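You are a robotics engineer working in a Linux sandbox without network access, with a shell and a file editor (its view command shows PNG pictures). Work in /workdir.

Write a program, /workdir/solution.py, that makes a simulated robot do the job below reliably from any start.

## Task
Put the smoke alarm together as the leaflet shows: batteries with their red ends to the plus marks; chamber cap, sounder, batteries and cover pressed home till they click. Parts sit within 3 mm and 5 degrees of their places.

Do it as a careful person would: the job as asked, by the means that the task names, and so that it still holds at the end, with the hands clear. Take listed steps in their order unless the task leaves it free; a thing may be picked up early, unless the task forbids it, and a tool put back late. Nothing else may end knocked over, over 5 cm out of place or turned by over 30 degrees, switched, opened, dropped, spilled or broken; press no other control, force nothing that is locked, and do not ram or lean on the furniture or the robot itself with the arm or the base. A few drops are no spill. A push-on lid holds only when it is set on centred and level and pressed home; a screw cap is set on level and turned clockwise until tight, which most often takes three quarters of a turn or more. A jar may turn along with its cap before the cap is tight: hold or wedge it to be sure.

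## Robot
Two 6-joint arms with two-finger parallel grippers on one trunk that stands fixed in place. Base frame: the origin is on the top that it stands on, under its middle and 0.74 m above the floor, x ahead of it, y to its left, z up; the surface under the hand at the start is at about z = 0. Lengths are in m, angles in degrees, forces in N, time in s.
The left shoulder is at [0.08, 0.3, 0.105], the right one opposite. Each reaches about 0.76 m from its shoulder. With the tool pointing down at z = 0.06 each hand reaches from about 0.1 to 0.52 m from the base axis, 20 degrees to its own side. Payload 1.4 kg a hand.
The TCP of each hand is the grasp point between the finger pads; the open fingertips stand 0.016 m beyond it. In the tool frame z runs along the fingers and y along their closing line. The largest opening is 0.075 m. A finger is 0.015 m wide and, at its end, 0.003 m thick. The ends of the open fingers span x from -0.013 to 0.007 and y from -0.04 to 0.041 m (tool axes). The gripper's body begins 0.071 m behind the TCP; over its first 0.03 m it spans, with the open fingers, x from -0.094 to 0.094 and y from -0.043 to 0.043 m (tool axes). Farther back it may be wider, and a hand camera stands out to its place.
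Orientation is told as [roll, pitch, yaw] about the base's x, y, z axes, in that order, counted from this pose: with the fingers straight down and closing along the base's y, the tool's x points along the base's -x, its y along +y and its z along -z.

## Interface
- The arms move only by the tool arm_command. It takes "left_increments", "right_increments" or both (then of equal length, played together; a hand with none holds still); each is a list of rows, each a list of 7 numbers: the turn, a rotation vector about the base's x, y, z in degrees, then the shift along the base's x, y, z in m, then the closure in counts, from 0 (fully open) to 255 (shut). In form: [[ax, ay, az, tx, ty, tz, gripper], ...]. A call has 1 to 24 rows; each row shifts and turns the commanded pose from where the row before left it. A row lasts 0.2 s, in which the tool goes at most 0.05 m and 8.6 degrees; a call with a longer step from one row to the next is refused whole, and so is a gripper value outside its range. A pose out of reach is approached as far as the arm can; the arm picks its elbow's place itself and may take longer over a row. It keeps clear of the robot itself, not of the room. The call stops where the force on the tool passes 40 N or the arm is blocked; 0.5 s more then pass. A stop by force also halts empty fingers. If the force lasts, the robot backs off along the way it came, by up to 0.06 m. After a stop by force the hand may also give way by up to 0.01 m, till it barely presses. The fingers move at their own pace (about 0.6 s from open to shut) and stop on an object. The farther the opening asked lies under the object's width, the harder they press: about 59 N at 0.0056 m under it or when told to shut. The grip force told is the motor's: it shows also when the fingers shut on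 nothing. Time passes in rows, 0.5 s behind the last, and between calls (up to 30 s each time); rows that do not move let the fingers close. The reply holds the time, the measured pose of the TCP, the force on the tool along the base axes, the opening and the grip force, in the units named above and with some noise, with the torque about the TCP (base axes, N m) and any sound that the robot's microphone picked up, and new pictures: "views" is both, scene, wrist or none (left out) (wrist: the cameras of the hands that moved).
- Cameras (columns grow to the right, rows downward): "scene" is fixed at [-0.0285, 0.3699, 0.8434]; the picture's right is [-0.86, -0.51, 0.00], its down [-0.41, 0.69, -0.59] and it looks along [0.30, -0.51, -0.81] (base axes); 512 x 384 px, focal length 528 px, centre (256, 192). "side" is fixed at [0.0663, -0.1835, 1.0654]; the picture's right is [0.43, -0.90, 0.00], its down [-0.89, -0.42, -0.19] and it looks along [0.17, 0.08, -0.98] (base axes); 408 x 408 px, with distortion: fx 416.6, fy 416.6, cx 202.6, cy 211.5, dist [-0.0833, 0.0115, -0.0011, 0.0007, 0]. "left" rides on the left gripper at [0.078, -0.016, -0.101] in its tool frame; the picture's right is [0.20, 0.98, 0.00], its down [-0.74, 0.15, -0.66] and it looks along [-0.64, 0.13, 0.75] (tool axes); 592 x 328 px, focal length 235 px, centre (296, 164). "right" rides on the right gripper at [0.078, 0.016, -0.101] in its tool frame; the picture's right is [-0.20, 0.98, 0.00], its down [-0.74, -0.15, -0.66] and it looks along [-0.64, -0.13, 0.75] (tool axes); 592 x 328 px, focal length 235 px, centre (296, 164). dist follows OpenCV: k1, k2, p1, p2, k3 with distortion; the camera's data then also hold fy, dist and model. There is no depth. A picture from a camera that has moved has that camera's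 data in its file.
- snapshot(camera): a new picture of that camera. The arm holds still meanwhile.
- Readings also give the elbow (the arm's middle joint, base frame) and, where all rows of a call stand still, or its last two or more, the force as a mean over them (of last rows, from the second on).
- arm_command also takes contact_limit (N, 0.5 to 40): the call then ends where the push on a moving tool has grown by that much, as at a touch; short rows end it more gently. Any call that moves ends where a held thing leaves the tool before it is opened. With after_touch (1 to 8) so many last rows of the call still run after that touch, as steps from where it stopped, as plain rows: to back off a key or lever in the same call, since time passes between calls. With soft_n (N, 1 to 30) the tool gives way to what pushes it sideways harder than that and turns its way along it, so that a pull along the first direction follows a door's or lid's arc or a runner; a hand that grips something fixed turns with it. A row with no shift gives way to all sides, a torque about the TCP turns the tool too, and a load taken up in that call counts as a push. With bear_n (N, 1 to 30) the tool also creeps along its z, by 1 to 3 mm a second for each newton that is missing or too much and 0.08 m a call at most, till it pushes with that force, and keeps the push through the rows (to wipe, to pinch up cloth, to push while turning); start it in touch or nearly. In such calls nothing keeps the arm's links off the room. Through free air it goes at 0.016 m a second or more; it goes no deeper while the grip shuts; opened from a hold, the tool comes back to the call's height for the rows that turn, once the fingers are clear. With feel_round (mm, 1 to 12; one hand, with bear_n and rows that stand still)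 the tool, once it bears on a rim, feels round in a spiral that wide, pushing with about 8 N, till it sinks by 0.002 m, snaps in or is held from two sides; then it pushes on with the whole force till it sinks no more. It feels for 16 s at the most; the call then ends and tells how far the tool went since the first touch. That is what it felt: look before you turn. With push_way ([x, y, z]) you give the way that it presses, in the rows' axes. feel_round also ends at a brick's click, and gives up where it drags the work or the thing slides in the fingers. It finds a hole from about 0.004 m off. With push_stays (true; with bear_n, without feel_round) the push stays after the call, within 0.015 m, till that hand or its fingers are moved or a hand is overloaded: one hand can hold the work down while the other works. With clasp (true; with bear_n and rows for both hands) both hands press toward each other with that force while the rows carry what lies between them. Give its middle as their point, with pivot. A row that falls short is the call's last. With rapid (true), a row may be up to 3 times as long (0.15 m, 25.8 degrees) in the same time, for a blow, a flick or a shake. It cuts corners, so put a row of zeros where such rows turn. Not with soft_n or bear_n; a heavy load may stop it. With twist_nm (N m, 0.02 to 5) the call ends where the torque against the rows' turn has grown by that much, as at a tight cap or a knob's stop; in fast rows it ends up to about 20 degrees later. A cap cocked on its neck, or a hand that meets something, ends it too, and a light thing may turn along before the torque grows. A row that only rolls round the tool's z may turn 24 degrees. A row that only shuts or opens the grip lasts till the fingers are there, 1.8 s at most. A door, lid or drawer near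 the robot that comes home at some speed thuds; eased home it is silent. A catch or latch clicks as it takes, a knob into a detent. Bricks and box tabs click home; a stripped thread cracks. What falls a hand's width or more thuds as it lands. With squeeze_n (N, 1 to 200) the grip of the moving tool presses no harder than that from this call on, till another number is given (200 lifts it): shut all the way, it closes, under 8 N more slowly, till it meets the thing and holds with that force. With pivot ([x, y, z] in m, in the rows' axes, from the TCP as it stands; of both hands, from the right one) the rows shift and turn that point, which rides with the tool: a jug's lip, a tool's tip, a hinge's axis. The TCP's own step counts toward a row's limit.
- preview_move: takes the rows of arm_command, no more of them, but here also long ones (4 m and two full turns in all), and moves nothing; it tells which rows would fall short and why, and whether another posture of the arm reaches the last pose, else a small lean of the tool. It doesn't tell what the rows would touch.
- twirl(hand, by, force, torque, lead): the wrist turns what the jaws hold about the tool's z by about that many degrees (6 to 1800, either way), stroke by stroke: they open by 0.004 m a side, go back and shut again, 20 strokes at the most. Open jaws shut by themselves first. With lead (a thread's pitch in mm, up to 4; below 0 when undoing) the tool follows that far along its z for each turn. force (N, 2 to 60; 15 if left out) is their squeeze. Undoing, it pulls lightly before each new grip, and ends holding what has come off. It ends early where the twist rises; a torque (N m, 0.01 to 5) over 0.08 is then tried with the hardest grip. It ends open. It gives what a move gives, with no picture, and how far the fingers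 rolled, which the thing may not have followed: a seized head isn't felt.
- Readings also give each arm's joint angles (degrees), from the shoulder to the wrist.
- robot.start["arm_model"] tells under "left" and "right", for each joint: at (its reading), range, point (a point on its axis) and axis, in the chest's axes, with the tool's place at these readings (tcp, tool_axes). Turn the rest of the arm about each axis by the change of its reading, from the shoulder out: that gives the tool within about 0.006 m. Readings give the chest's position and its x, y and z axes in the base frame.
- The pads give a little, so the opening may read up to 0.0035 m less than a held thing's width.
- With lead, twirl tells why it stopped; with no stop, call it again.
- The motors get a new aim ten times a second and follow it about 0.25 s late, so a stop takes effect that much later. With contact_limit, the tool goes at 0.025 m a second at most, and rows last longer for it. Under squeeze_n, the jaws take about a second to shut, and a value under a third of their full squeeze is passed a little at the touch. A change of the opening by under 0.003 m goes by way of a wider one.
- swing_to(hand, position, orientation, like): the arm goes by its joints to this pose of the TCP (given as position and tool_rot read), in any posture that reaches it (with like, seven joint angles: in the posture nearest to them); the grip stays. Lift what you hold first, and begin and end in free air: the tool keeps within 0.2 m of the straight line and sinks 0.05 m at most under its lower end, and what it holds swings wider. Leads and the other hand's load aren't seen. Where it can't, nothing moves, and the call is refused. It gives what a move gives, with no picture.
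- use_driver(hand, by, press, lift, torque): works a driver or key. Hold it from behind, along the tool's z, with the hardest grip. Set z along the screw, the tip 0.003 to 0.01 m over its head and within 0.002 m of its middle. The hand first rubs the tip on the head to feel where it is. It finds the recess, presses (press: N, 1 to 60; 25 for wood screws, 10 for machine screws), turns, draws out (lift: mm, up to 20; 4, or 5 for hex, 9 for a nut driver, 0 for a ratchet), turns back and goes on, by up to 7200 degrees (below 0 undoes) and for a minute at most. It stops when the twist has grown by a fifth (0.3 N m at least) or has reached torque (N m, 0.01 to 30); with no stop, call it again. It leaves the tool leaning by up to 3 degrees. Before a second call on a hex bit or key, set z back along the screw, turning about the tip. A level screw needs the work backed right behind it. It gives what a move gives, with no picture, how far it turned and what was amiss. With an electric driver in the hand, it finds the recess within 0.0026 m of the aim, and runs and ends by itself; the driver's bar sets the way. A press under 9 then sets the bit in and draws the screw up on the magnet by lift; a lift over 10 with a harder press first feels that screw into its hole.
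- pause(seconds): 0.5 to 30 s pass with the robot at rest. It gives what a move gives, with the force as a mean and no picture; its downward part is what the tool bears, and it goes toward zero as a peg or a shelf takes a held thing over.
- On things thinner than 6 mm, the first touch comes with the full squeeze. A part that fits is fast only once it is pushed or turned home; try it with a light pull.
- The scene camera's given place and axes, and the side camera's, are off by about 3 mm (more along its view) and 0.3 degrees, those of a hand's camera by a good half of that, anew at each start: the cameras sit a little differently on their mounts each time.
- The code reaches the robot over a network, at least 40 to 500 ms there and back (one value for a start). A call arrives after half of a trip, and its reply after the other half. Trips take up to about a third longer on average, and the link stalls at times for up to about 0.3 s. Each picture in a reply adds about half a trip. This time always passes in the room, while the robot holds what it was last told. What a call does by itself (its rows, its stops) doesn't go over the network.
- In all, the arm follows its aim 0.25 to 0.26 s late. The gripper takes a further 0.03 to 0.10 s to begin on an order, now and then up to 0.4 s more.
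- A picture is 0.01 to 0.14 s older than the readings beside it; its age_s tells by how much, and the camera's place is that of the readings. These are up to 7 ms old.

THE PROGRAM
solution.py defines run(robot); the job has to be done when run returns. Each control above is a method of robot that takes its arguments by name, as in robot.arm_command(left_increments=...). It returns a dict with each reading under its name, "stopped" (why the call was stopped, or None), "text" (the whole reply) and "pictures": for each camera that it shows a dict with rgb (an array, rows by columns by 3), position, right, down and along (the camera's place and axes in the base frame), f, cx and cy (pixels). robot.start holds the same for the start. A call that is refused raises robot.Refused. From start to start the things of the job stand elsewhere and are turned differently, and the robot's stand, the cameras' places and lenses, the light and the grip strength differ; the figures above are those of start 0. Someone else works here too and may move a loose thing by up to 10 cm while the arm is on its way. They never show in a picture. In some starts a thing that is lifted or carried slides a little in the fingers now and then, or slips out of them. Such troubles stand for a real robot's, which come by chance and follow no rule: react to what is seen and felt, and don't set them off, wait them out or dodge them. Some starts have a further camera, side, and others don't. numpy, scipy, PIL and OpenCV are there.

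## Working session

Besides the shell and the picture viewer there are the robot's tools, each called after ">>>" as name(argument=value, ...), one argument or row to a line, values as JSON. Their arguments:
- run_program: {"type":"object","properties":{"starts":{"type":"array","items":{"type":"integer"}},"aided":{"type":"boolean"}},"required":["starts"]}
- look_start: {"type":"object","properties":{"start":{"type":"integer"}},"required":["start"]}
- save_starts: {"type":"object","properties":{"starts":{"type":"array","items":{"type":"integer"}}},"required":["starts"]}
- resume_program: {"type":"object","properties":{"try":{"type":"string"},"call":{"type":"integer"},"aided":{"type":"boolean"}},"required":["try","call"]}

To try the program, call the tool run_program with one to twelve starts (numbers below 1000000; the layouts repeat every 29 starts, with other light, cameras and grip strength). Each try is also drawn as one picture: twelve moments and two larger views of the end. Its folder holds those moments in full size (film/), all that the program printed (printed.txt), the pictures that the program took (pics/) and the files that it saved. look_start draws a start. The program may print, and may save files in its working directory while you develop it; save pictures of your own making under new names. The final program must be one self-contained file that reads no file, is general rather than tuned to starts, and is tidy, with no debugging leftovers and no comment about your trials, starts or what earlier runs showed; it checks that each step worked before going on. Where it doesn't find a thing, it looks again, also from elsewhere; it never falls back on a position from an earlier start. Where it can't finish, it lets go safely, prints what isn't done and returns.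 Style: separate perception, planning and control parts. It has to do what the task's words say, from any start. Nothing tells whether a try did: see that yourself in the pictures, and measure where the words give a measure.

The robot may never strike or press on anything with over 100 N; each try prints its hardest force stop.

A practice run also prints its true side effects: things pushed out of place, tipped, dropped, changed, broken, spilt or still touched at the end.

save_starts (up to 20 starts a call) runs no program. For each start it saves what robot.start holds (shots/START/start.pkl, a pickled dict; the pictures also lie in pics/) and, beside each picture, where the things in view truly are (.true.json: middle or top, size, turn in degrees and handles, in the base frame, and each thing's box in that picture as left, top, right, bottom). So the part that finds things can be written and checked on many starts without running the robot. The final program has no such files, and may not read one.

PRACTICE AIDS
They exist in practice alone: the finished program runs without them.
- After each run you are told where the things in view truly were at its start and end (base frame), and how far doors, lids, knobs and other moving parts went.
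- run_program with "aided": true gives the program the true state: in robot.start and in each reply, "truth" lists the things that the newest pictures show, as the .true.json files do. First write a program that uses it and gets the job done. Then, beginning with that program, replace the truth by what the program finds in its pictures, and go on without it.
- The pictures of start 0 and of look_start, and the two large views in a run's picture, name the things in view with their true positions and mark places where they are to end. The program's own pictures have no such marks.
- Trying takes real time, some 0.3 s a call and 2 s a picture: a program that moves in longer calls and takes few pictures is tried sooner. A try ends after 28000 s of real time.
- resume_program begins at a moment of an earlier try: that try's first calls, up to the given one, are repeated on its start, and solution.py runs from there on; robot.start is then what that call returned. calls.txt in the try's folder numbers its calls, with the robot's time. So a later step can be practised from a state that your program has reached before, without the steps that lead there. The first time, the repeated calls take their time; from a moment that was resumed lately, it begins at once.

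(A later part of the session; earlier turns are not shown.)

```bash
cd /workdir; cat runs/009_start4/dev.txt; head -27 runs/009_start10/dev.txt
```

```text
   ! 3 snapshot None ['taken']
   ! 4 snapshot None ['taken']
right cal [  1.2    0.87   1.55  -8.39   1.08  -1.66 -21.56  -3.17   7.64  -0.29  -1.5 ] [-2.68 -0.52  2.26 -0.16  0.07  0.04] 14
  res [-0.32 -1.43  0.08 -0.15  0.27  0.23]
  res [-0.52  0.73 -0.07  0.4  -0.63 -0.37]
  res [ 1.51  0.62  1.95  0.45 -0.72 -0.05]
  res [ 0.02 -0.06 -0.54 -0.29  0.1   0.03]
check [-0.41  2.43 -1.1  -0.15  0.26  0.73]
fine [-0.88  1.37  0.25] [1.03 0.24 1.32] [-1.77 -0.98 -0.73] [-1.93  0.35 -0.74] [-0.09  0.44 -0.02]
fine [-1.9   0.96 -0.33] [1.09 0.49 1.18] [ 0.25 -0.45  0.63] [-0.07  0.23  0.58] [ 0.01 -0.15 -0.01]
fine [-1.87 -2.    2.18] [-0.65 -1.24 -1.47] [-0.03  0.91 -0.34] [ 0.01 -0.31  1.05] [ 0.05 -0.47  0.  ]
fine [ 3.86  2.05 -0.07] [0.15 0.34 0.56] [0.35 0.33 0.76] [0.56 0.32 0.6 ] [ 0.   -0.06 -0.21]
fine [ 2.15 -0.29  2.54] [-0.87 -0.22 -0.46] [-0.77 -0.11 -0.16] [-0.14 -0.19 -0.54] [-0.08  0.12 -0.01]
creep [ 0.01  0.09 -0.09  0.   -0.    0.01] [[-0.07 -0.11 -0.67 -0.54 -0.4  -0.25]
 [ 0.02  0.52  0.16  0.22  0.4   0.43]]
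down 5 [ 2.83  0.43  1.43  0.11 -0.66 -0.09] [0.1 1.  1.6]
down 10 [-1.42 -0.1  -0.92 -0.08  0.12 -0.01] [ 1.9 -0.4  1.7]
down 14 [ 0.31  0.35  0.41 -0.08  0.12 -0.01] [ 0.  -0.8  1.4]
down 17 [ 0.36  0.21 -0.01 -0.03  0.03 -0.11] [-0.5 -0.5  1.9]
down 20 [-1.01 -0.25 -0.12 -0.08  0.12 -0.01] [0.1 0.2 1.3]
down 22 [ 0.85  0.19 -0.99 -0.   -0.06 -0.11] [1.8 0.6 2. ]
press 2 [ 0.34  0.07 -2.03  0.02 -0.16 -0.01] [1.8 0.3 2.7] defl [-0.1   0.61  0.29 -0.39  0.05  0.11] tau [ 0.02 -0.71 -1.14 -0.33  0.01 -0.03]
press 4 [ 0.54  0.06 -2.03  0.03 -0.16 -0.1 ] [ 1.6 -0.1  4.4] defl [-0.06  0.77  0.62 -0.88  0.06  0.04] tau [-0.08 -1.05 -1.38 -0.21  0.14 -0.02]
press 6 [ 0.54  0.19 -2.03  0.02 -0.16 -0.01] [ 1.8 -0.4  7.1] defl [-0.11  0.96  0.91 -1.37  0.05  0.1 ] tau [-0.12 -1.57 -1.89 -0.09  0.17 -0.06]
press 8 [ 0.64  0.07 -2.03  0.03 -0.16 -0.1 ] [1.6 0.9 8.7] defl [-0.06  1.14  1.22 -1.85  0.06  0.05] tau [ 0.13 -1.94 -2.24 -0.07 -0.02  0.02]
press 11 [ 0.64  0.3  -2.03  0.03 -0.16 -0.01] [ 2.1  0.4 11.5] defl [-0.13  1.43  1.66 -2.58  0.06  0.08] tau [ 0.04 -2.52 -2.88 -0.02  0.11 -0.04]
press 14 [ 0.74  0.07 -2.03  0.03 -0.16 -0.11] [ 1.7  1.1 14.2] defl [-0.06  1.71  2.11 -3.31  0.06  0.05] tau [ 0.2  -3.11 -3.35  0.09  0.01  0.  ]
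press 17 [ 0.74 -0.04 -2.13  0.03 -0.16 -0.11] [ 4.4  1.9 16.4] defl [-0.03  2.    2.52 -4.02  0.06  0.07] tau [ 0.29 -3.77 -4.71 -0.46  0.01 -0.01]
press 20 [ 0.85 -0.01 -2.11 -0.06 -0.19 -0.11] [ 2.9  1.2 19.6] defl [-0.09  2.3   2.96 -4.73 -0.04  0.01] tau [ 0.19 -4.23 -4.69  0.11  0.08 -0.01]
press 14 [ 0.75 -0.02 -2.11 -0.06 -0.19 -0.11] [ 2.3  1.4 13.5] defl [-0.1   1.73  2.08 -3.27 -0.03  0.01] tau [ 0.26 -2.95 -3.37 -0.02 -0.   -0.01]
press 8 [ 0.64  0.09 -2.02 -0.06 -0.19 -0.11] [ 1.7 -0.2  8.3] defl [-0.12  1.16  1.21 -1.84 -0.03 -0.02] tau [-0.1  -1.81 -2.1  -0.03  0.19 -0.03]
check [-1.39 -1.36  0.75 -0.01  0.03  0.06]
fine [0.57 2.34 2.54] [0.54 0.9  1.28] [-0.68  0.89  0.3 ] [-0.26 -0.31 -0.63] [ 0.07  0.15 -0.03]
fine [-1.98 -2.7  -0.92] [-1.   -0.87 -0.75] [ 1.93 -0.16  1.07] [-0.02 -0.07 -0.58] [ 0.06  0.02 -0.15]
fine [-1.45  2.49 -1.3 ] [-0.58  0.22 -0.84] [1.98 0.59 2.22] [-1.05 -0.78 -0.64] [ 0.15  0.19 -0.12]
fine [-0.36 -1.91  1.  ] [ 1.18  0.15 -0.3 ] [-0.54 -0.51 -1.59] [-0.44 -0.19 -1.4 ] [ 0.1   0.15 -0.23]
fine [ 2.29  0.64 -2.84] [ 1.97 -0.54  1.11] [-0.85 -0.23  0.33] [ 0.25 -0.23  0.14] [ 0.16 -0.04 -0.24]
creep [ 0.02 -0.04  0.05 -0.01 -0.    0.02] [[-0.06 -0.9  -0.52 -0.17 -0.4  -0.39]
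 [ 0.26  0.42  0.48  0.37  0.45  0.23]]
down 5 [-0.76 -0.04  0.19 -0.07  0.21  0.16] [ 0.1 -0.7  0.4]
down 10 [-1.2  -0.53 -1.56  0.01  0.02  0.05] [-1.8 -0.1 -0.3]
down 14 [-1.14  0.01  0.36 -0.06  0.21  0.16] [-0.6 -0.9 -0.1]
down 17 [ 1.42  0.43  0.94  0.05 -0.07  0.05] [0.  0.2 1. ]
down 20 [ 0.55 -0.24  0.32  0.01  0.02  0.05] [0.3 0.1 0.6]
down 22 [ 0.39  0.38  0.05  0.08 -0.16  0.15] [ 0.6 -0.4  0.4]
press 2 [ 0.66  0.4  -1.23 -0.01 -0.2   0.13] [ 0.1 -0.4  1.2] defl [ 0.1   0.45  0.69 -0.6  -0.03 -0.13] tau [-0.1  -0.31 -0.21  0.07  0.12 -0.04]
press 4 [ 0.84  0.61 -2.02 -0.01 -0.2   0.13] [ 0.  -0.9  4.2] defl [ 0.07  0.51  0.91 -0.87 -0.03 -0.16] tau [-0.29 -1.38 -0.99 -0.02  0.26 -0.  ]
press 6 [ 0.94  0.5  -2.02 -0.01 -0.2   0.13] [ 1.6 -0.3  5.5] defl [ 0.09  0.66  1.2  -1.31 -0.03 -0.14] tau [-0.15 -1.9  -1.81 -0.38  0.25 -0.05]
press 8 [ 0.94  0.39 -2.12 -0.01 -0.2   0.13] [2.2 1.2 7.6] defl [ 0.11  0.81  1.45 -1.72 -0.03 -0.12] tau [ 0.37 -2.68 -2.63 -0.63  0.12 -0.11]
press 11 [ 0.93  0.42 -2.04 -0.08 -0.33  0.22] [2.2 0.4 7.5] defl [ 0.07  1.17  1.7  -2.21 -0.12 -0.08] tau [ 0.1  -2.62 -2.55 -0.58  0.25 -0.1 ]
press 14 [ 0.93  0.2  -2.04 -0.08 -0.33  0.22] [ 2.3  1.2 10. ] defl [ 0.1   1.42  2.09 -2.85 -0.12 -0.05] tau [ 0.38 -3.5  -3.27 -0.7   0.19 -0.12]
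press 17 [ 0.8   0.34 -2.   -0.2  -0.58  0.29] [ 0.6  1.9 12.7] defl [-0.    1.88  2.17 -3.16 -0.28 -0.08] tau [ 0.66 -4.24 -3.4  -0.34  0.14 -0.07]
press 20 [ 0.69  0.25 -2.04 -0.25 -0.71  0.28] [ 0.6  1.1 14.7] defl [-0.03  2.24  2.39 -3.63 -0.36 -0.12] tau [ 0.4  -4.94 -3.89 -0.38  0.35 -0.06]
press 14 [ 0.8  -0.07 -2.03 -0.26 -0.71  0.28] [-1.1  1.4  9.6] defl [ 0.02  1.74  1.6  -2.34 -0.37 -0.07] tau [ 0.52 -3.05 -2.03  0.13  0.03  0.02]
press 8 [ 0.8  -0.07 -2.03 -0.26 -0.71  0.28] [-1.6  0.8  6.2] defl [ 0.02  1.25  0.8  -1.05 -0.37 -0.07] tau [ 0.33 -1.98 -1.1   0.22 -0.    0.03]
   ! 3 snapshot None ['taken']
   ! 4 snapshot None ['taken']
left cal [ 0.33 -0.14  0.75  3.21  0.61 -0.85 13.45  5.62 -0.55  0.45 -0.31] [-1.61 -0.47  2.5   0.    0.05  0.04] 14
  res [ 0.39 -0.53  0.57 -0.01  0.12  0.02]
  res [ 0.15 -0.16  0.78 -0.24 -0.28 -0.06]
  res [-0.94  0.59 -1.41  0.16 -0.06  0.15]
  res [ 0.14  0.07 -0.15  0.03  0.06 -0.1 ]
check [ 1.62 -0.51  0.58  0.18  0.08 -0.04]
fine [1.71 0.86 2.26] [-1.4  -0.04  0.8 ] [-0.25  1.39 -0.25] [-0.17 -1.03  0.26] [ 0.02  0.02 -0.27]
fine [-0.14 -0.42  0.68] [ 0.02  0.64 -0.99] [0.13 0.05 0.04] [ 1.9  -1.74  0.7 ] [-0.59 -0.64  0.1 ]
fine [ 0.1  -3.96  2.3 ] [-1.11 -1.59  0.36] [ 0.2  -0.28  0.12] [-0.63  1.48 -0.11] [0.16 0.2  0.34]
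fine [ 3.22  3.84 -1.23] [-0.53 -0.31 -0.69] [-0.39  1.81  0.41] [ 0.35 -0.15  0.93] [ 0.03  0.   -0.07]
fine [ 1.94 -0.75  2.87] [ 0.16  0.39 -0.11] [-0.5   0.13 -0.07] [-0.21  0.02 -0.01] [ 0.06  0.1  -0.27]
creep [ 0.01 -0.02 -0.04 -0.03  0.04  0.01] [[-0.26 -0.78 -0.46 -0.39 -0.4  -0.63]
 [-0.16  0.37  0.51  0.29  0.4  -0.04]]
down 5 [ 0.26 -0.01 -0.16  0.02  0.01  0.13] [-0.8 -0.3  0.8]
down 10 [-0.31 -0.14 -0.06  0.03  0.01  0.13] [-0.3  0.6  1.8]
down 14 [-0.01 -0.01 -0.14  0.02  0.01  0.13] [-1.  -0.8  1.8]
down 17 [-0.42  0.5   0.39  0.06  0.1   0.23] [-0.6 -0.1  1.2]
down 20 [ 0.48 -0.37  0.35 -0.07  0.04  0.23] [0.1 0.1 1. ]
down 22 [-0.51  0.66 -0.22  0.03  0.01  0.23] [-0.7 -0.3  1.7]
press 2 [-0.43  1.25 -2.18  0.05  0.11  0.13] [-0.6  0.4  2.1] defl [-0.14  0.36  0.51 -0.65 -0.04 -0.15] tau [ 0.04 -0.44 -0.2   0.23  0.01 -0.02]
press 4 [-0.42  1.16 -2.38  0.05  0.11  0.13] [-0.2 -2.   4.9] defl [-0.15  0.49  0.81 -1.08 -0.04 -0.17] tau [ 0.4  -1.12 -1.29 -0.04 -0.35  0.07]
press 6 [-0.42  1.06 -2.48  0.05  0.11  0.13] [ 0.5 -0.3  6.2] defl [-0.17  0.62  1.11 -1.52 -0.04 -0.18] tau [-0.07 -1.38 -1.37  0.14 -0.07  0.05]
press 8 [-0.42  1.06 -2.68  0.05  0.11  0.13] [ 0.  -1.2  7.9] defl [-0.17  0.77  1.39 -1.94 -0.04 -0.18] tau [ 0.22 -1.68 -1.68  0.25 -0.21  0.04]
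press 11 [-0.61  0.97 -2.59  0.05  0.11  0.13] [ 0.2 -1.2  8.5] defl [-0.21  1.03  1.85 -2.67 -0.04 -0.22] tau [ 0.16 -1.83 -1.85  0.24 -0.2   0.06]
press 14 [-0.61  0.97 -2.79  0.05  0.11  0.13] [ 1.2 -0.9 11.6] defl [-0.21  1.26  2.28 -3.32 -0.04 -0.22] tau [-0.04 -2.48 -2.57  0.3  -0.11  0.02]
```

```bash
cd /workdir; ls; wc -l src/*.py
```

```text
__pycache__
armlib.py
ba0.py
ba1.py
ba2.py
cal0.py
cal1.py
dev.txt
devrun.py
dv.py
fing.py
kin0.py
pics
runs
shots
solution.py
src
start0
t.py
t2.py
tmp
tools.py
vis0.py
  244 src/a_geometry.py
  183 src/b_things.py
  268 src/c_perception.py
  121 src/d_planning.py
  154 src/e_control.py
   63 src/f_job.py
 1033 total
```

```bash
cd /workdir; cat src/a_geometry.py
```

```text
"""Assembles the smoke alarm with two arms and their wrist cameras.

Lengths are in mm and angles in degrees. Poses are 4 x 4 matrices.
"""
from functools import cached_property

import cv2
import numpy as np
from scipy.optimize import least_squares
from scipy.spatial import ConvexHull
from scipy.spatial.transform import Rotation

inv = np.linalg.inv
norm = np.linalg.norm
X, Y, Z = 0, 1, 2


class Setback(Exception):
    """A step did not work out."""


# =============================================================================
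# Geometry
# =============================================================================

def pose(rotation=np.eye(3), position=(0, 0, 0)):
    rotation, position = np.asarray(rotation), np.asarray(position)
    T = np.zeros(np.broadcast_shapes(rotation.shape[:-2], position.shape[:-1]) + (4, 4))
    T[..., :3, :3], T[..., :3, 3], T[..., 3, 3] = rotation, position, 1
    return T


def shift(x=0, y=0, z=0):
    return pose(position=np.stack(np.broadcast_arrays(x, y, z), -1))


def turn(axis, angle):
    c, s = np.cos(np.radians(angle)), np.sin(np.radians(angle))
    T = np.zeros(np.shape(angle) + (4, 4)) + np.eye(4)
    i, j = (axis + 1) % 3, (axis + 2) % 3
    T[..., i, i], T[..., i, j], T[..., j, i], T[..., j, j] = c, -s, s, c
    return T


def standing(x, y, yaw=0, z=0):
    return shift(x, y, z) @ turn(Z, yaw)


def apply(T, points):
    points = np.asarray(points, float)
    moved = np.atleast_2d(points) @ np.swapaxes(T[..., :3, :3], -1, -2) + T[..., None, :3, 3]
    return moved[..., 0, :] if points.ndim == 1 else moved


def nudged(T, step):
    """T shifted by step[:3] and turned about its own origin by step[3:], in outer axes."""
    step = np.asarray(step, float)
    spin = Rotation.from_rotvec(step[..., 3:], degrees=True).as_matrix()
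    return pose(spin @ T[..., :3, :3], T[..., :3, 3] + step[..., :3])


def gap(A, B):
    """The step that nudges A into B."""
    spin = Rotation.from_matrix(B[..., :3, :3] @ np.swapaxes(A[..., :3, :3], -1, -2))
    return np.concatenate([B[..., :3, 3] - A[..., :3, 3], spin.as_rotvec(degrees=True)], -1)


def heading(vector):
    return np.degrees(np.arctan2(vector[..., 1], vector[..., 0]))


def angle_between(a, b):
    return np.degrees(np.arccos(np.clip(a @ b / norm(a) / norm(b), -1, 1)))


def wrapped(angle):
    return (angle + 180) % 360 - 180


class Solid:
    """A convex body with a colour."""

    def __init__(self, corners, colour=None, planes=None):
        self.corners, self.colour = np.asarray(corners, float), colour
        if planes is None:
            planes = np.unique(ConvexHull(self.corners).equations.round(5), axis=0)
        self.planes = planes

    def at(self, T):
        return Solid(apply(T, self.corners), self.colour, self.planes @ inv(T))

    def clearance(self, points):
        """How far the points lie outside; never more than the true distance."""
        return (points @ self.planes[:, :3].T + self.planes[:, 3]).max(-1)

    def entry(self, eye, points, margin=0.0):
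        """The share of the way from the eye to each point at which the body begins, or inf."""
        start = self.planes[:, :3] @ eye + self.planes[:, 3] - margin
        slope = (points - eye) @ self.planes[:, :3].T + 1e-9
        crossing = -start / slope
        enter = np.where(slope < 0, crossing, 0).max(-1)
        leave = np.where(slope > 0, crossing, np.inf).min(-1)
        return np.where(enter < leave, np.maximum(enter, 0), np.inf)


def block(xs, ys, zs, colour=None):
    return Solid([(x, y, z) for x in xs for y in ys for z in zs], colour)


def ring_points(radius, z, count, x=0.0, y=0.0):
    a = (np.arange(count) + 0.5) * 2 * np.pi / count
    return np.c_[x + radius * np.cos(a), y + radius * np.sin(a), np.full(count, z)]


def drum(radius, zs, colour=None, x=0.0, y=0.0):
    return Solid(np.vstack([ring_points(radius, z, 24, x, y) for z in zs]), colour)


def placed(solids, T):
    return [solid.at(T) for solid in solids]


def hidden(eye, points, solids, margin):
    covered = np.zeros(len(points), bool)
    for solid in solids:
        covered |= solid.entry(eye, points, margin) < 1
    return covered


# =============================================================================
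# The robot
# =============================================================================

SIDES = {"left": -1, "right": 1}
DOWN = turn(Y, 180)
UPPER_ARM, FOREARM, WRIST_DROP = 264.0, (245.0, 0.0, 60.0), 74.0
TCP_OFFSET = (44.0, 0.0, 166.2)
JOINT_LOW = np.array([-148, -88, 2, -88, 2, -118.0])
JOINT_HIGH = np.array([173, 118, 175, 88, 178, 118.0])
OPENING = 75.0
FINGERTIP = 16.0


def shoulder(side):
    return np.array([60.0, -300.0 * side, 105.0])


def link_poses(side, joints):
    """Poses of the upper arm, forearm, wrist, wrist centre and tool."""
    q = np.moveaxis(np.asarray(joints, float), -1, 0)
    upper = shift(*shoulder(side)) @ turn(Z, side * q[0]) @ shift(20) @ turn(Y, q[1])
    fore = upper @ shift(z=UPPER_ARM) @ turn(Y, q[2] - 90)
    wrist = fore @ shift(*FOREARM) @ turn(Y, q[3] - 90)
    centre = wrist @ shift(z=-WRIST_DROP) @ turn(X, -side * (q[4] - 90))
    tool = centre @ turn(Z, -side * q[5]) @ DOWN @ shift(*TCP_OFFSET)
    return upper, fore, wrist, centre, tool


def forward(side, joints):
    return link_poses(side, joints)[-1]


def inverse(side, tool):
    """Joint angles for tool poses, elbow up; the elbow's is nan where they are too far."""
    centre = apply(tool, -np.array(TCP_OFFSET)) - shoulder(side)
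    swing = heading(centre)
    R = turn(Z, -swing) @ tool @ DOWN
    pitch = np.arctan2(R[..., 0, 2], R[..., 2, 2])
    roll = np.degrees(np.arcsin(np.clip(-R[..., 1, 2], -1, 1)))
    spin = np.degrees(np.arctan2(R[..., 1, 0], R[..., 1, 1]))
    out = np.hypot(centre[..., 0], centre[..., 1]) - 20 + WRIST_DROP * np.sin(pitch)
    up = centre[..., 2] + WRIST_DROP * np.cos(pitch)
    fore = norm(FOREARM)
    cosine = (out ** 2 + up ** 2 - UPPER_ARM ** 2 - fore ** 2) / (2 * UPPER_ARM * fore)
    bend = np.arccos(np.where(np.abs(cosine) < 0.999, cosine, np.nan))
    lift = np.degrees(np.arctan2(out, up)
                      - np.arctan2(fore * np.sin(bend), UPPER_ARM + fore * np.cos(bend)))
    elbow = np.degrees(bend + np.arctan2(FOREARM[2], FOREARM[0]))
    return np.stack([side * swing, lift, elbow, np.degrees(pitch) + 180 - lift - elbow,
                     90 - side * roll, -side * spin], -1)


def joint_room(joints):
    """The least angle that is left to a joint's limit or to the stretched elbow."""
    room = np.minimum(joints - JOINT_LOW, JOINT_HIGH - joints)
    room[..., 2] -= 20
    return np.nan_to_num(room.min(-1), nan=-99.0)


def jacobian(side, joints):
    """Step of the tool for one degree of each joint, in columns."""
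    return gap(forward(side, joints), forward(side, joints + 0.01 * np.eye(6))).T / 0.01


def nominal_mount(side):
    """The wrist camera's pose in the tool frame."""
    mount = shift(77.8, 15.7, -101.0) @ turn(Z, 101.7) @ turn(X, -41.07)
    return np.diag([1, side, 1, 1]) @ mount @ np.diag([side, 1, 1, 1])


# A finger's corners: x, z and the thickness outward from its pad.
FINGER = np.array([(x, y, z) for x, z, thick in (
    (7, 16, 2), (0, 16, 2), (8.5, -9, 5), (-21, -7, 5), (8.5, -57, 24), (-46, -36, 12), (8.5, -66, 25), (-50, -66, 25))
    for y in (0, thick)])
FINGERS = {k: [Solid(corners * (1, k, 1)) for corners in (FINGER[:8], FINGER[4:])] for k in (-1, 1)}
PALM = block((-94, 14), (-62, 62), (-100, -59))


def hand_solids(opening):
    return [PALM] + [solid.at(shift(y=k * opening / 2)) for k in FINGERS for solid in FINGERS[k]]


def arm_balls(side, opening):
    """Balls (x, y, z, radius) that cover each link of link_poses, in its own frame."""
    fingers = [(x, k * (opening / 2 + y), z, radius) for k in (-1, 1) for x, y, z, radius in (
        (5, 1.5, 14, 2), (1, 1.5, 14, 2), (5, 2, 6, 3), (-5, 2, 6, 3), (4, 2, -3, 4), (-12, 2, -3, 4), (3, 4, -16, 6),
        (-10, 4, -16, 6), (-22, 4, -16, 6), (0, 7, -32, 10), (-28, 6, -32, 10), (-4, 12, -56, 15), (-40, 12, -56, 15))]
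    palm = [(x, y, -85, 26) for x in (-8, -70) for y in (-40, 0, 40)]
    camera = [(82, 16 * side, -112, 30), (40, 8 * side, -110, 25)]
    return [np.array(balls, float) for balls in (
        [(0, 0, z, 48) for z in (0, 66, 132, 198, 264)],
        [(0, 0, 0, 45), (60, 0, 55, 42), (120, 0, 60, 38), (180, 0, 60, 38), (245, 0, 60, 45)],
        [(30, 0, -25, 40), (75, 0, -70, 40), (30, 0, -74, 38)],
        [(0, 0, 0, 40), (0, 0, -45, 38)],
        fingers + palm + camera)]


def body_balls(side, joints, opening, load=np.zeros((0, 4))):
    """Centres, radii and link numbers of the balls that cover an arm and its load."""
    groups = arm_balls(side, opening)
    groups[-1] = np.vstack([groups[-1], load])
    centres = [apply(T, balls[:, :3]) for T, balls in zip(link_poses(side, joints), groups)]
    links = np.repeat(np.arange(len(groups)), [len(balls) for balls in groups])
    return np.concatenate(centres, -2), np.vstack(groups)[:, 3], links


def arm_solids(side, joints, opening):
    """Convex bodies round the links of an arm, to tell what it hides."""
    centres, radii, links = body_balls(side, joints, opening)
    spokes = np.array([(x, y, z) for x in (-1, 0, 1) for y in (-1, 0, 1) for z in (-1, 0, 1) if x or y or z])
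    shells = centres[:, None] + radii[:, None, None] * spokes / norm(spokes, axis=1)[:, None]
    groups = [links == 0, links == 1, (links == 2) | (links == 3), (links == 4) & (radii > 20)]
    return ([Solid(shells[group].reshape(-1, 3)) for group in groups]
            + placed(hand_solids(opening), forward(side, joints)))
```

```bash
cd /workdir; cat src/b_things.py
```

```text
from a_geometry import *  # BUILD-DROP


# =============================================================================
# What the things look like
# =============================================================================
# An outline is an array with one row for each sample of an edge: its point, the
# edge's direction, a direction across it, and weights on red, green and blue that
# grow that way (all zero where any change of colour will do).

ANY, LIGHTER, GREENER, REDDER, BLUER, WOODIER = (
    (0, 0, 0), (0, 1, 0), (-0.7, 1, -0.3), (1, -1, 0), (0, 0, 1), (0.7, 0.3, -1))


def samples(points, along, across, change):
    return np.hstack(np.broadcast_arrays(points, along, across, change)).astype(float)


def line(start, end, across, count, change=ANY, spare=0.12):
    start, way = np.array(start, float), np.subtract(end, start)
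    points = start + way * np.linspace(spare, 1 - spare, count)[:, None]
    return samples(points, way / norm(way), across, change)


def rectangle(x, y, half_x, half_y, z, count, change=ANY, spare=0.12):
    """Its colour change is the one met going outward."""
    corners = [(x + a * half_x, y + b * half_y, z) for a, b in ((1, -1), (1, 1), (-1, 1), (-1, -1))]
    ways = ((1, 0, 0), (0, 1, 0), (-1, 0, 0), (0, -1, 0))
    return np.vstack([line(corners[k], corners[(k + 1) % 4], ways[k], count, change, spare)
                      for k in range(4)])


def circle(radius, z, count, change=ANY, x=0.0, y=0.0):
    """Its colour change is the one met going outward."""
    out = ring_points(1, 0, count)
    return samples(out * radius + (x, y, z), np.cross((0, 0, 1), out), out, change)


def facing(outline, eye):
    return ((eye - outline[:, :3]) * outline[:, 6:9]).sum(1) > 0


def near(outline, eye):
    return outline[facing(outline, eye)]


def far(outline, eye):
    return outline[~facing(outline, eye)]


def flanks(radius, zs, eye, count, change=ANY, x=0.0, y=0.0):
    """The two lines along which an upright cylinder stands out from what lies behind it."""
    way = eye - (x, y, 0)
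    spread = np.degrees(np.arccos(min(1, radius / norm(way[:2]))))
    outs = [turn(Z, heading(way) + k * spread)[:3, X] for k in (-1, 1)]
    return np.vstack([line(*[out * radius + (x, y, z) for z in zs], out, count, change) for out in outs])


def silhouette(radius, zs, eye, count, change=ANY, x=0.0, y=0.0):
    return np.vstack([near(circle(radius, zs[0], count, change, x, y), eye),
                      far(circle(radius, zs[1], count, change, x, y), eye),
                      flanks(radius, zs, eye, int((zs[1] - zs[0]) / 3), change, x, y)])


def moved(outline, T):
    R = T[:3, :3].T
    return np.hstack([apply(T, outline[:, :3]), outline[:, 3:6] @ R, outline[:, 6:9] @ R, outline[:, 9:]])


def less(change):
    return -np.array(change)


class Thing:
    """A rigid thing: its coloured solids and its outline as seen from an eye in its own frame."""

    def __init__(self, name, solids, outline=None):
        self.name, self.solids, self.outline = name, solids, outline


def fingers_outline(eye):
    edges = []
    for k in (-1, 1):
        for start, end, across, count in (
                ((8.5, 1.4, 11.1), (8.5, 4.9, -8), (0, k, 0), 12), ((8.5, 5, -12), (8.4, 21, -50), (0, k, 0), 12),
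                ((8.5, 0.6, 11.1), (8.5, 2.4, 11.1), (0, 0, 1), 4), ((-4.6, -1, 10), (-20.1, -0.7, -7), (-1, 0, 0), 8),
                ((-21.9, -0.4, -9), (-45.8, 1.2, -36), (-1, 0, 0), 8)):
            edges.append(line(*(np.array([start, end]) + (0, OPENING / 2, 0)) * (1, k, 1), across, count))
    return np.vstack(edges)


OPEN_FINGERS = Thing("fingers", [], fingers_outline)

# The base: origin on the table under the middle of the white dish, plus marks toward -y.
BOARD_HALF, BOARD_TOP, FLOOR, RIM, BAY_X = (87.5, 109.5), 18.0, 27.7, 30.8, 44.0


def base_outline(eye):
    rim = circle(66.9, RIM, 90, less(BLUER))
    steepness = ((rim[:, :3] - eye) * rim[:, 6:9]).sum(1) / (eye[Z] - RIM)
    edges = [far(rectangle(0, 0, *BOARD_HALF, BOARD_TOP, 36, less(WOODIER), 0.04), eye),
             near(rectangle(0, 0, *BOARD_HALF, 0.4, 16, less(WOODIER), 0.04), eye),
             rim[steepness > 0.45], circle(71.2, 19.9, 90, WOODIER)]
    for x in (-BAY_X, BAY_X):
        strip = np.vstack([rectangle(x, -10, 5.8, 6, FLOOR, 5, LIGHTER), rectangle(x, 5, 5.8, 9, FLOOR, 7, LIGHTER)])
        plus = rectangle(np.copysign(38.27, x), -36.45, 5.3, 5.3, FLOOR, 5, LIGHTER)
        edges += [strip[strip[:, 6] != 0], plus, line((x - 6, -3.1, FLOOR), (x + 6, -3.1, FLOOR), (0, -1, 0), 5, REDDER)]
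    return np.vstack(edges)


BASE = Thing("base", [block((-87.5, 87.5), (-109.5, 109.5), (0, BOARD_TOP), "wood"),
                      drum(69, (BOARD_TOP, FLOOR - 0.2), "white")]
             + [block((x - 10, x + 10), (y - 3, y + 3), (FLOOR, 40)) for x in (-BAY_X, BAY_X) for y in (-17.6, 17.6)]
             + [block((x - 6, x + 6), (y - 2, y + 2), (FLOOR, 45)) for x in (-BAY_X, BAY_X) for y in (-26.5, 26.5)]
             + [block((x - 6, x + 6), (-15, 15), (FLOOR - 1, FLOOR)) for x in (-BAY_X, BAY_X)], base_outline)

CHAMBER_Y, POST_Y = -32.0, 32.0


def circuit_outline(eye):
    return np.vstack([rectangle(0, 0, 21, 53, 2, 22, less(GREENER), 0.05),
                      circle(3.2, 2, 10, GREENER, -15, -12), circle(3.2, 2, 10, GREENER, 15, 46),
                      far(circle(15.5, 26, 40, ANY, y=CHAMBER_Y), eye),
                      flanks(15.5, (4, 24), eye, 6, y=CHAMBER_Y)])


CIRCUIT = Thing("circuit board", [block((-21, 21), (-53, 53), (0, 2), "green"),
                                  drum(15.5, (2, 26), "dark", y=CHAMBER_Y), drum(19, (2, 4), "dark", y=CHAMBER_Y),
                                  block((-7, 7), (-7, 7), (2, 6.4)), drum(3.3, (6, 17)), drum(5, (2, 8), y=POST_Y)],
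                circuit_outline)

SCREEN = Thing("insect screen", [drum(19, (0, 9), "dark"), drum(19, (9, 9.9), "white"), drum(15.5, (9, 10))],
               lambda eye: np.vstack([silhouette(19, (0, 10), eye, 50), circle(16, 10, 40)]))

CAP = Thing("chamber cap", [drum(19, (0, 12), "dark")], lambda eye: silhouette(19, (0, 12), eye, 60))

SOUNDER = Thing("sounder", [drum(15, (0, 15.9), "cream"), drum(4, (15, 16))],
                lambda eye: np.vstack([silhouette(15, (0, 16), eye, 50), circle(4, 16, 20, BLUER)]))

PLUNGER = Thing("plunger", [drum(8, (0, 43), "red")], lambda eye: silhouette(8, (0, 43), eye, 30, less(REDDER)))

# A battery lies along its y, with the red end toward -y.
CELL_AXES = shift(z=7.25) @ turn(X, 90)


def battery_outline(eye):
    eye = apply(inv(CELL_AXES), eye)
    edges = [flanks(7.25, (-24, 14), eye, 14, less(BLUER)), flanks(7.25, (14, 24), eye, 4, less(REDDER))]
    for z, change, seen in ((14, (1, 0, -1), near), (24, less(REDDER), near), (-25, BLUER, near if eye[Z] > -25 else far)):
        edge = seen(circle(7.25, z, 24, change), eye)
        edge[:, 6:9] = (0, 0, 1 if seen is near else -1)
        edges.append(edge)
    return moved(np.vstack(edges), CELL_AXES)


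BATTERY = Thing("battery", placed([drum(7.25, (-25, 14), "blue"), drum(7.25, (14, 24), "red")], CELL_AXES),
                battery_outline)

COVER = Thing("cover", [drum(71, (0, 30)), drum(71, (30, 38), "white"), drum(25, (38, 53.9), "white"), drum(9, (53, 54))],
              lambda eye: np.vstack([far(circle(71, 38, 100, less(BLUER)), eye), circle(25, 54, 50, less(LIGHTER)),
                                     circle(9, 54, 24, LIGHTER)]))

# The leaflet stands on an easel that faces its -x.
EASEL = ((-97, 0), (25, 267), (97, 0))


def leaflet_outline(eye):
    (front, _), (ridge, top), _ = EASEL
    return np.vstack([line((front, -210, 0), (front, 210, 0), (1, 0, 2), 40, LIGHTER, 0.02),
                      line((ridge, -210, top), (ridge, 210, top), (1, 0, 2), 20)]
                     + [line((front, y, 0), (ridge, y, top), (0, y / 210, 0), 24, spare=0.02) for y in (-210, 210)])


LEAFLET = Thing("leaflet", [Solid([(x, y, z) for y in (-210, 210) for x, z in EASEL], "no table")], leaflet_outline)

BATTERY_REST = Thing("battery rest", [block((-34, 34), (-35, 35), (0, 6), "dark"), block((-25, 25), (-28, 28), (6, 11), "dark")])

# The surroundings in the frame of the base, and the robot's fixed parts in its own.
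BASE_FITTINGS = drum(66, (FLOOR, 45))
ANY_EASEL = Solid([(x, y, z) for y in (-370, 370) for x, z in ((105, 0), (220, 267), (425, 267), (425, 0))])
WALLS = [block((425, 900), (-2000, 2000), (0, 2000)), block((-2000, 2000), (610, 900), (0, 2000))]
ROBOT_FEET = [drum(50, (0, 60)), Solid(np.vstack([ring_points(30, 60, 8), ring_points(40, 600, 8, x=-220)]))] + [
    solid for y in (-300, 300) for solid in (drum(42, (0, 110), x=60, y=y), block((24, 96), (y - 100, y + 100), (0, 6)))]
```

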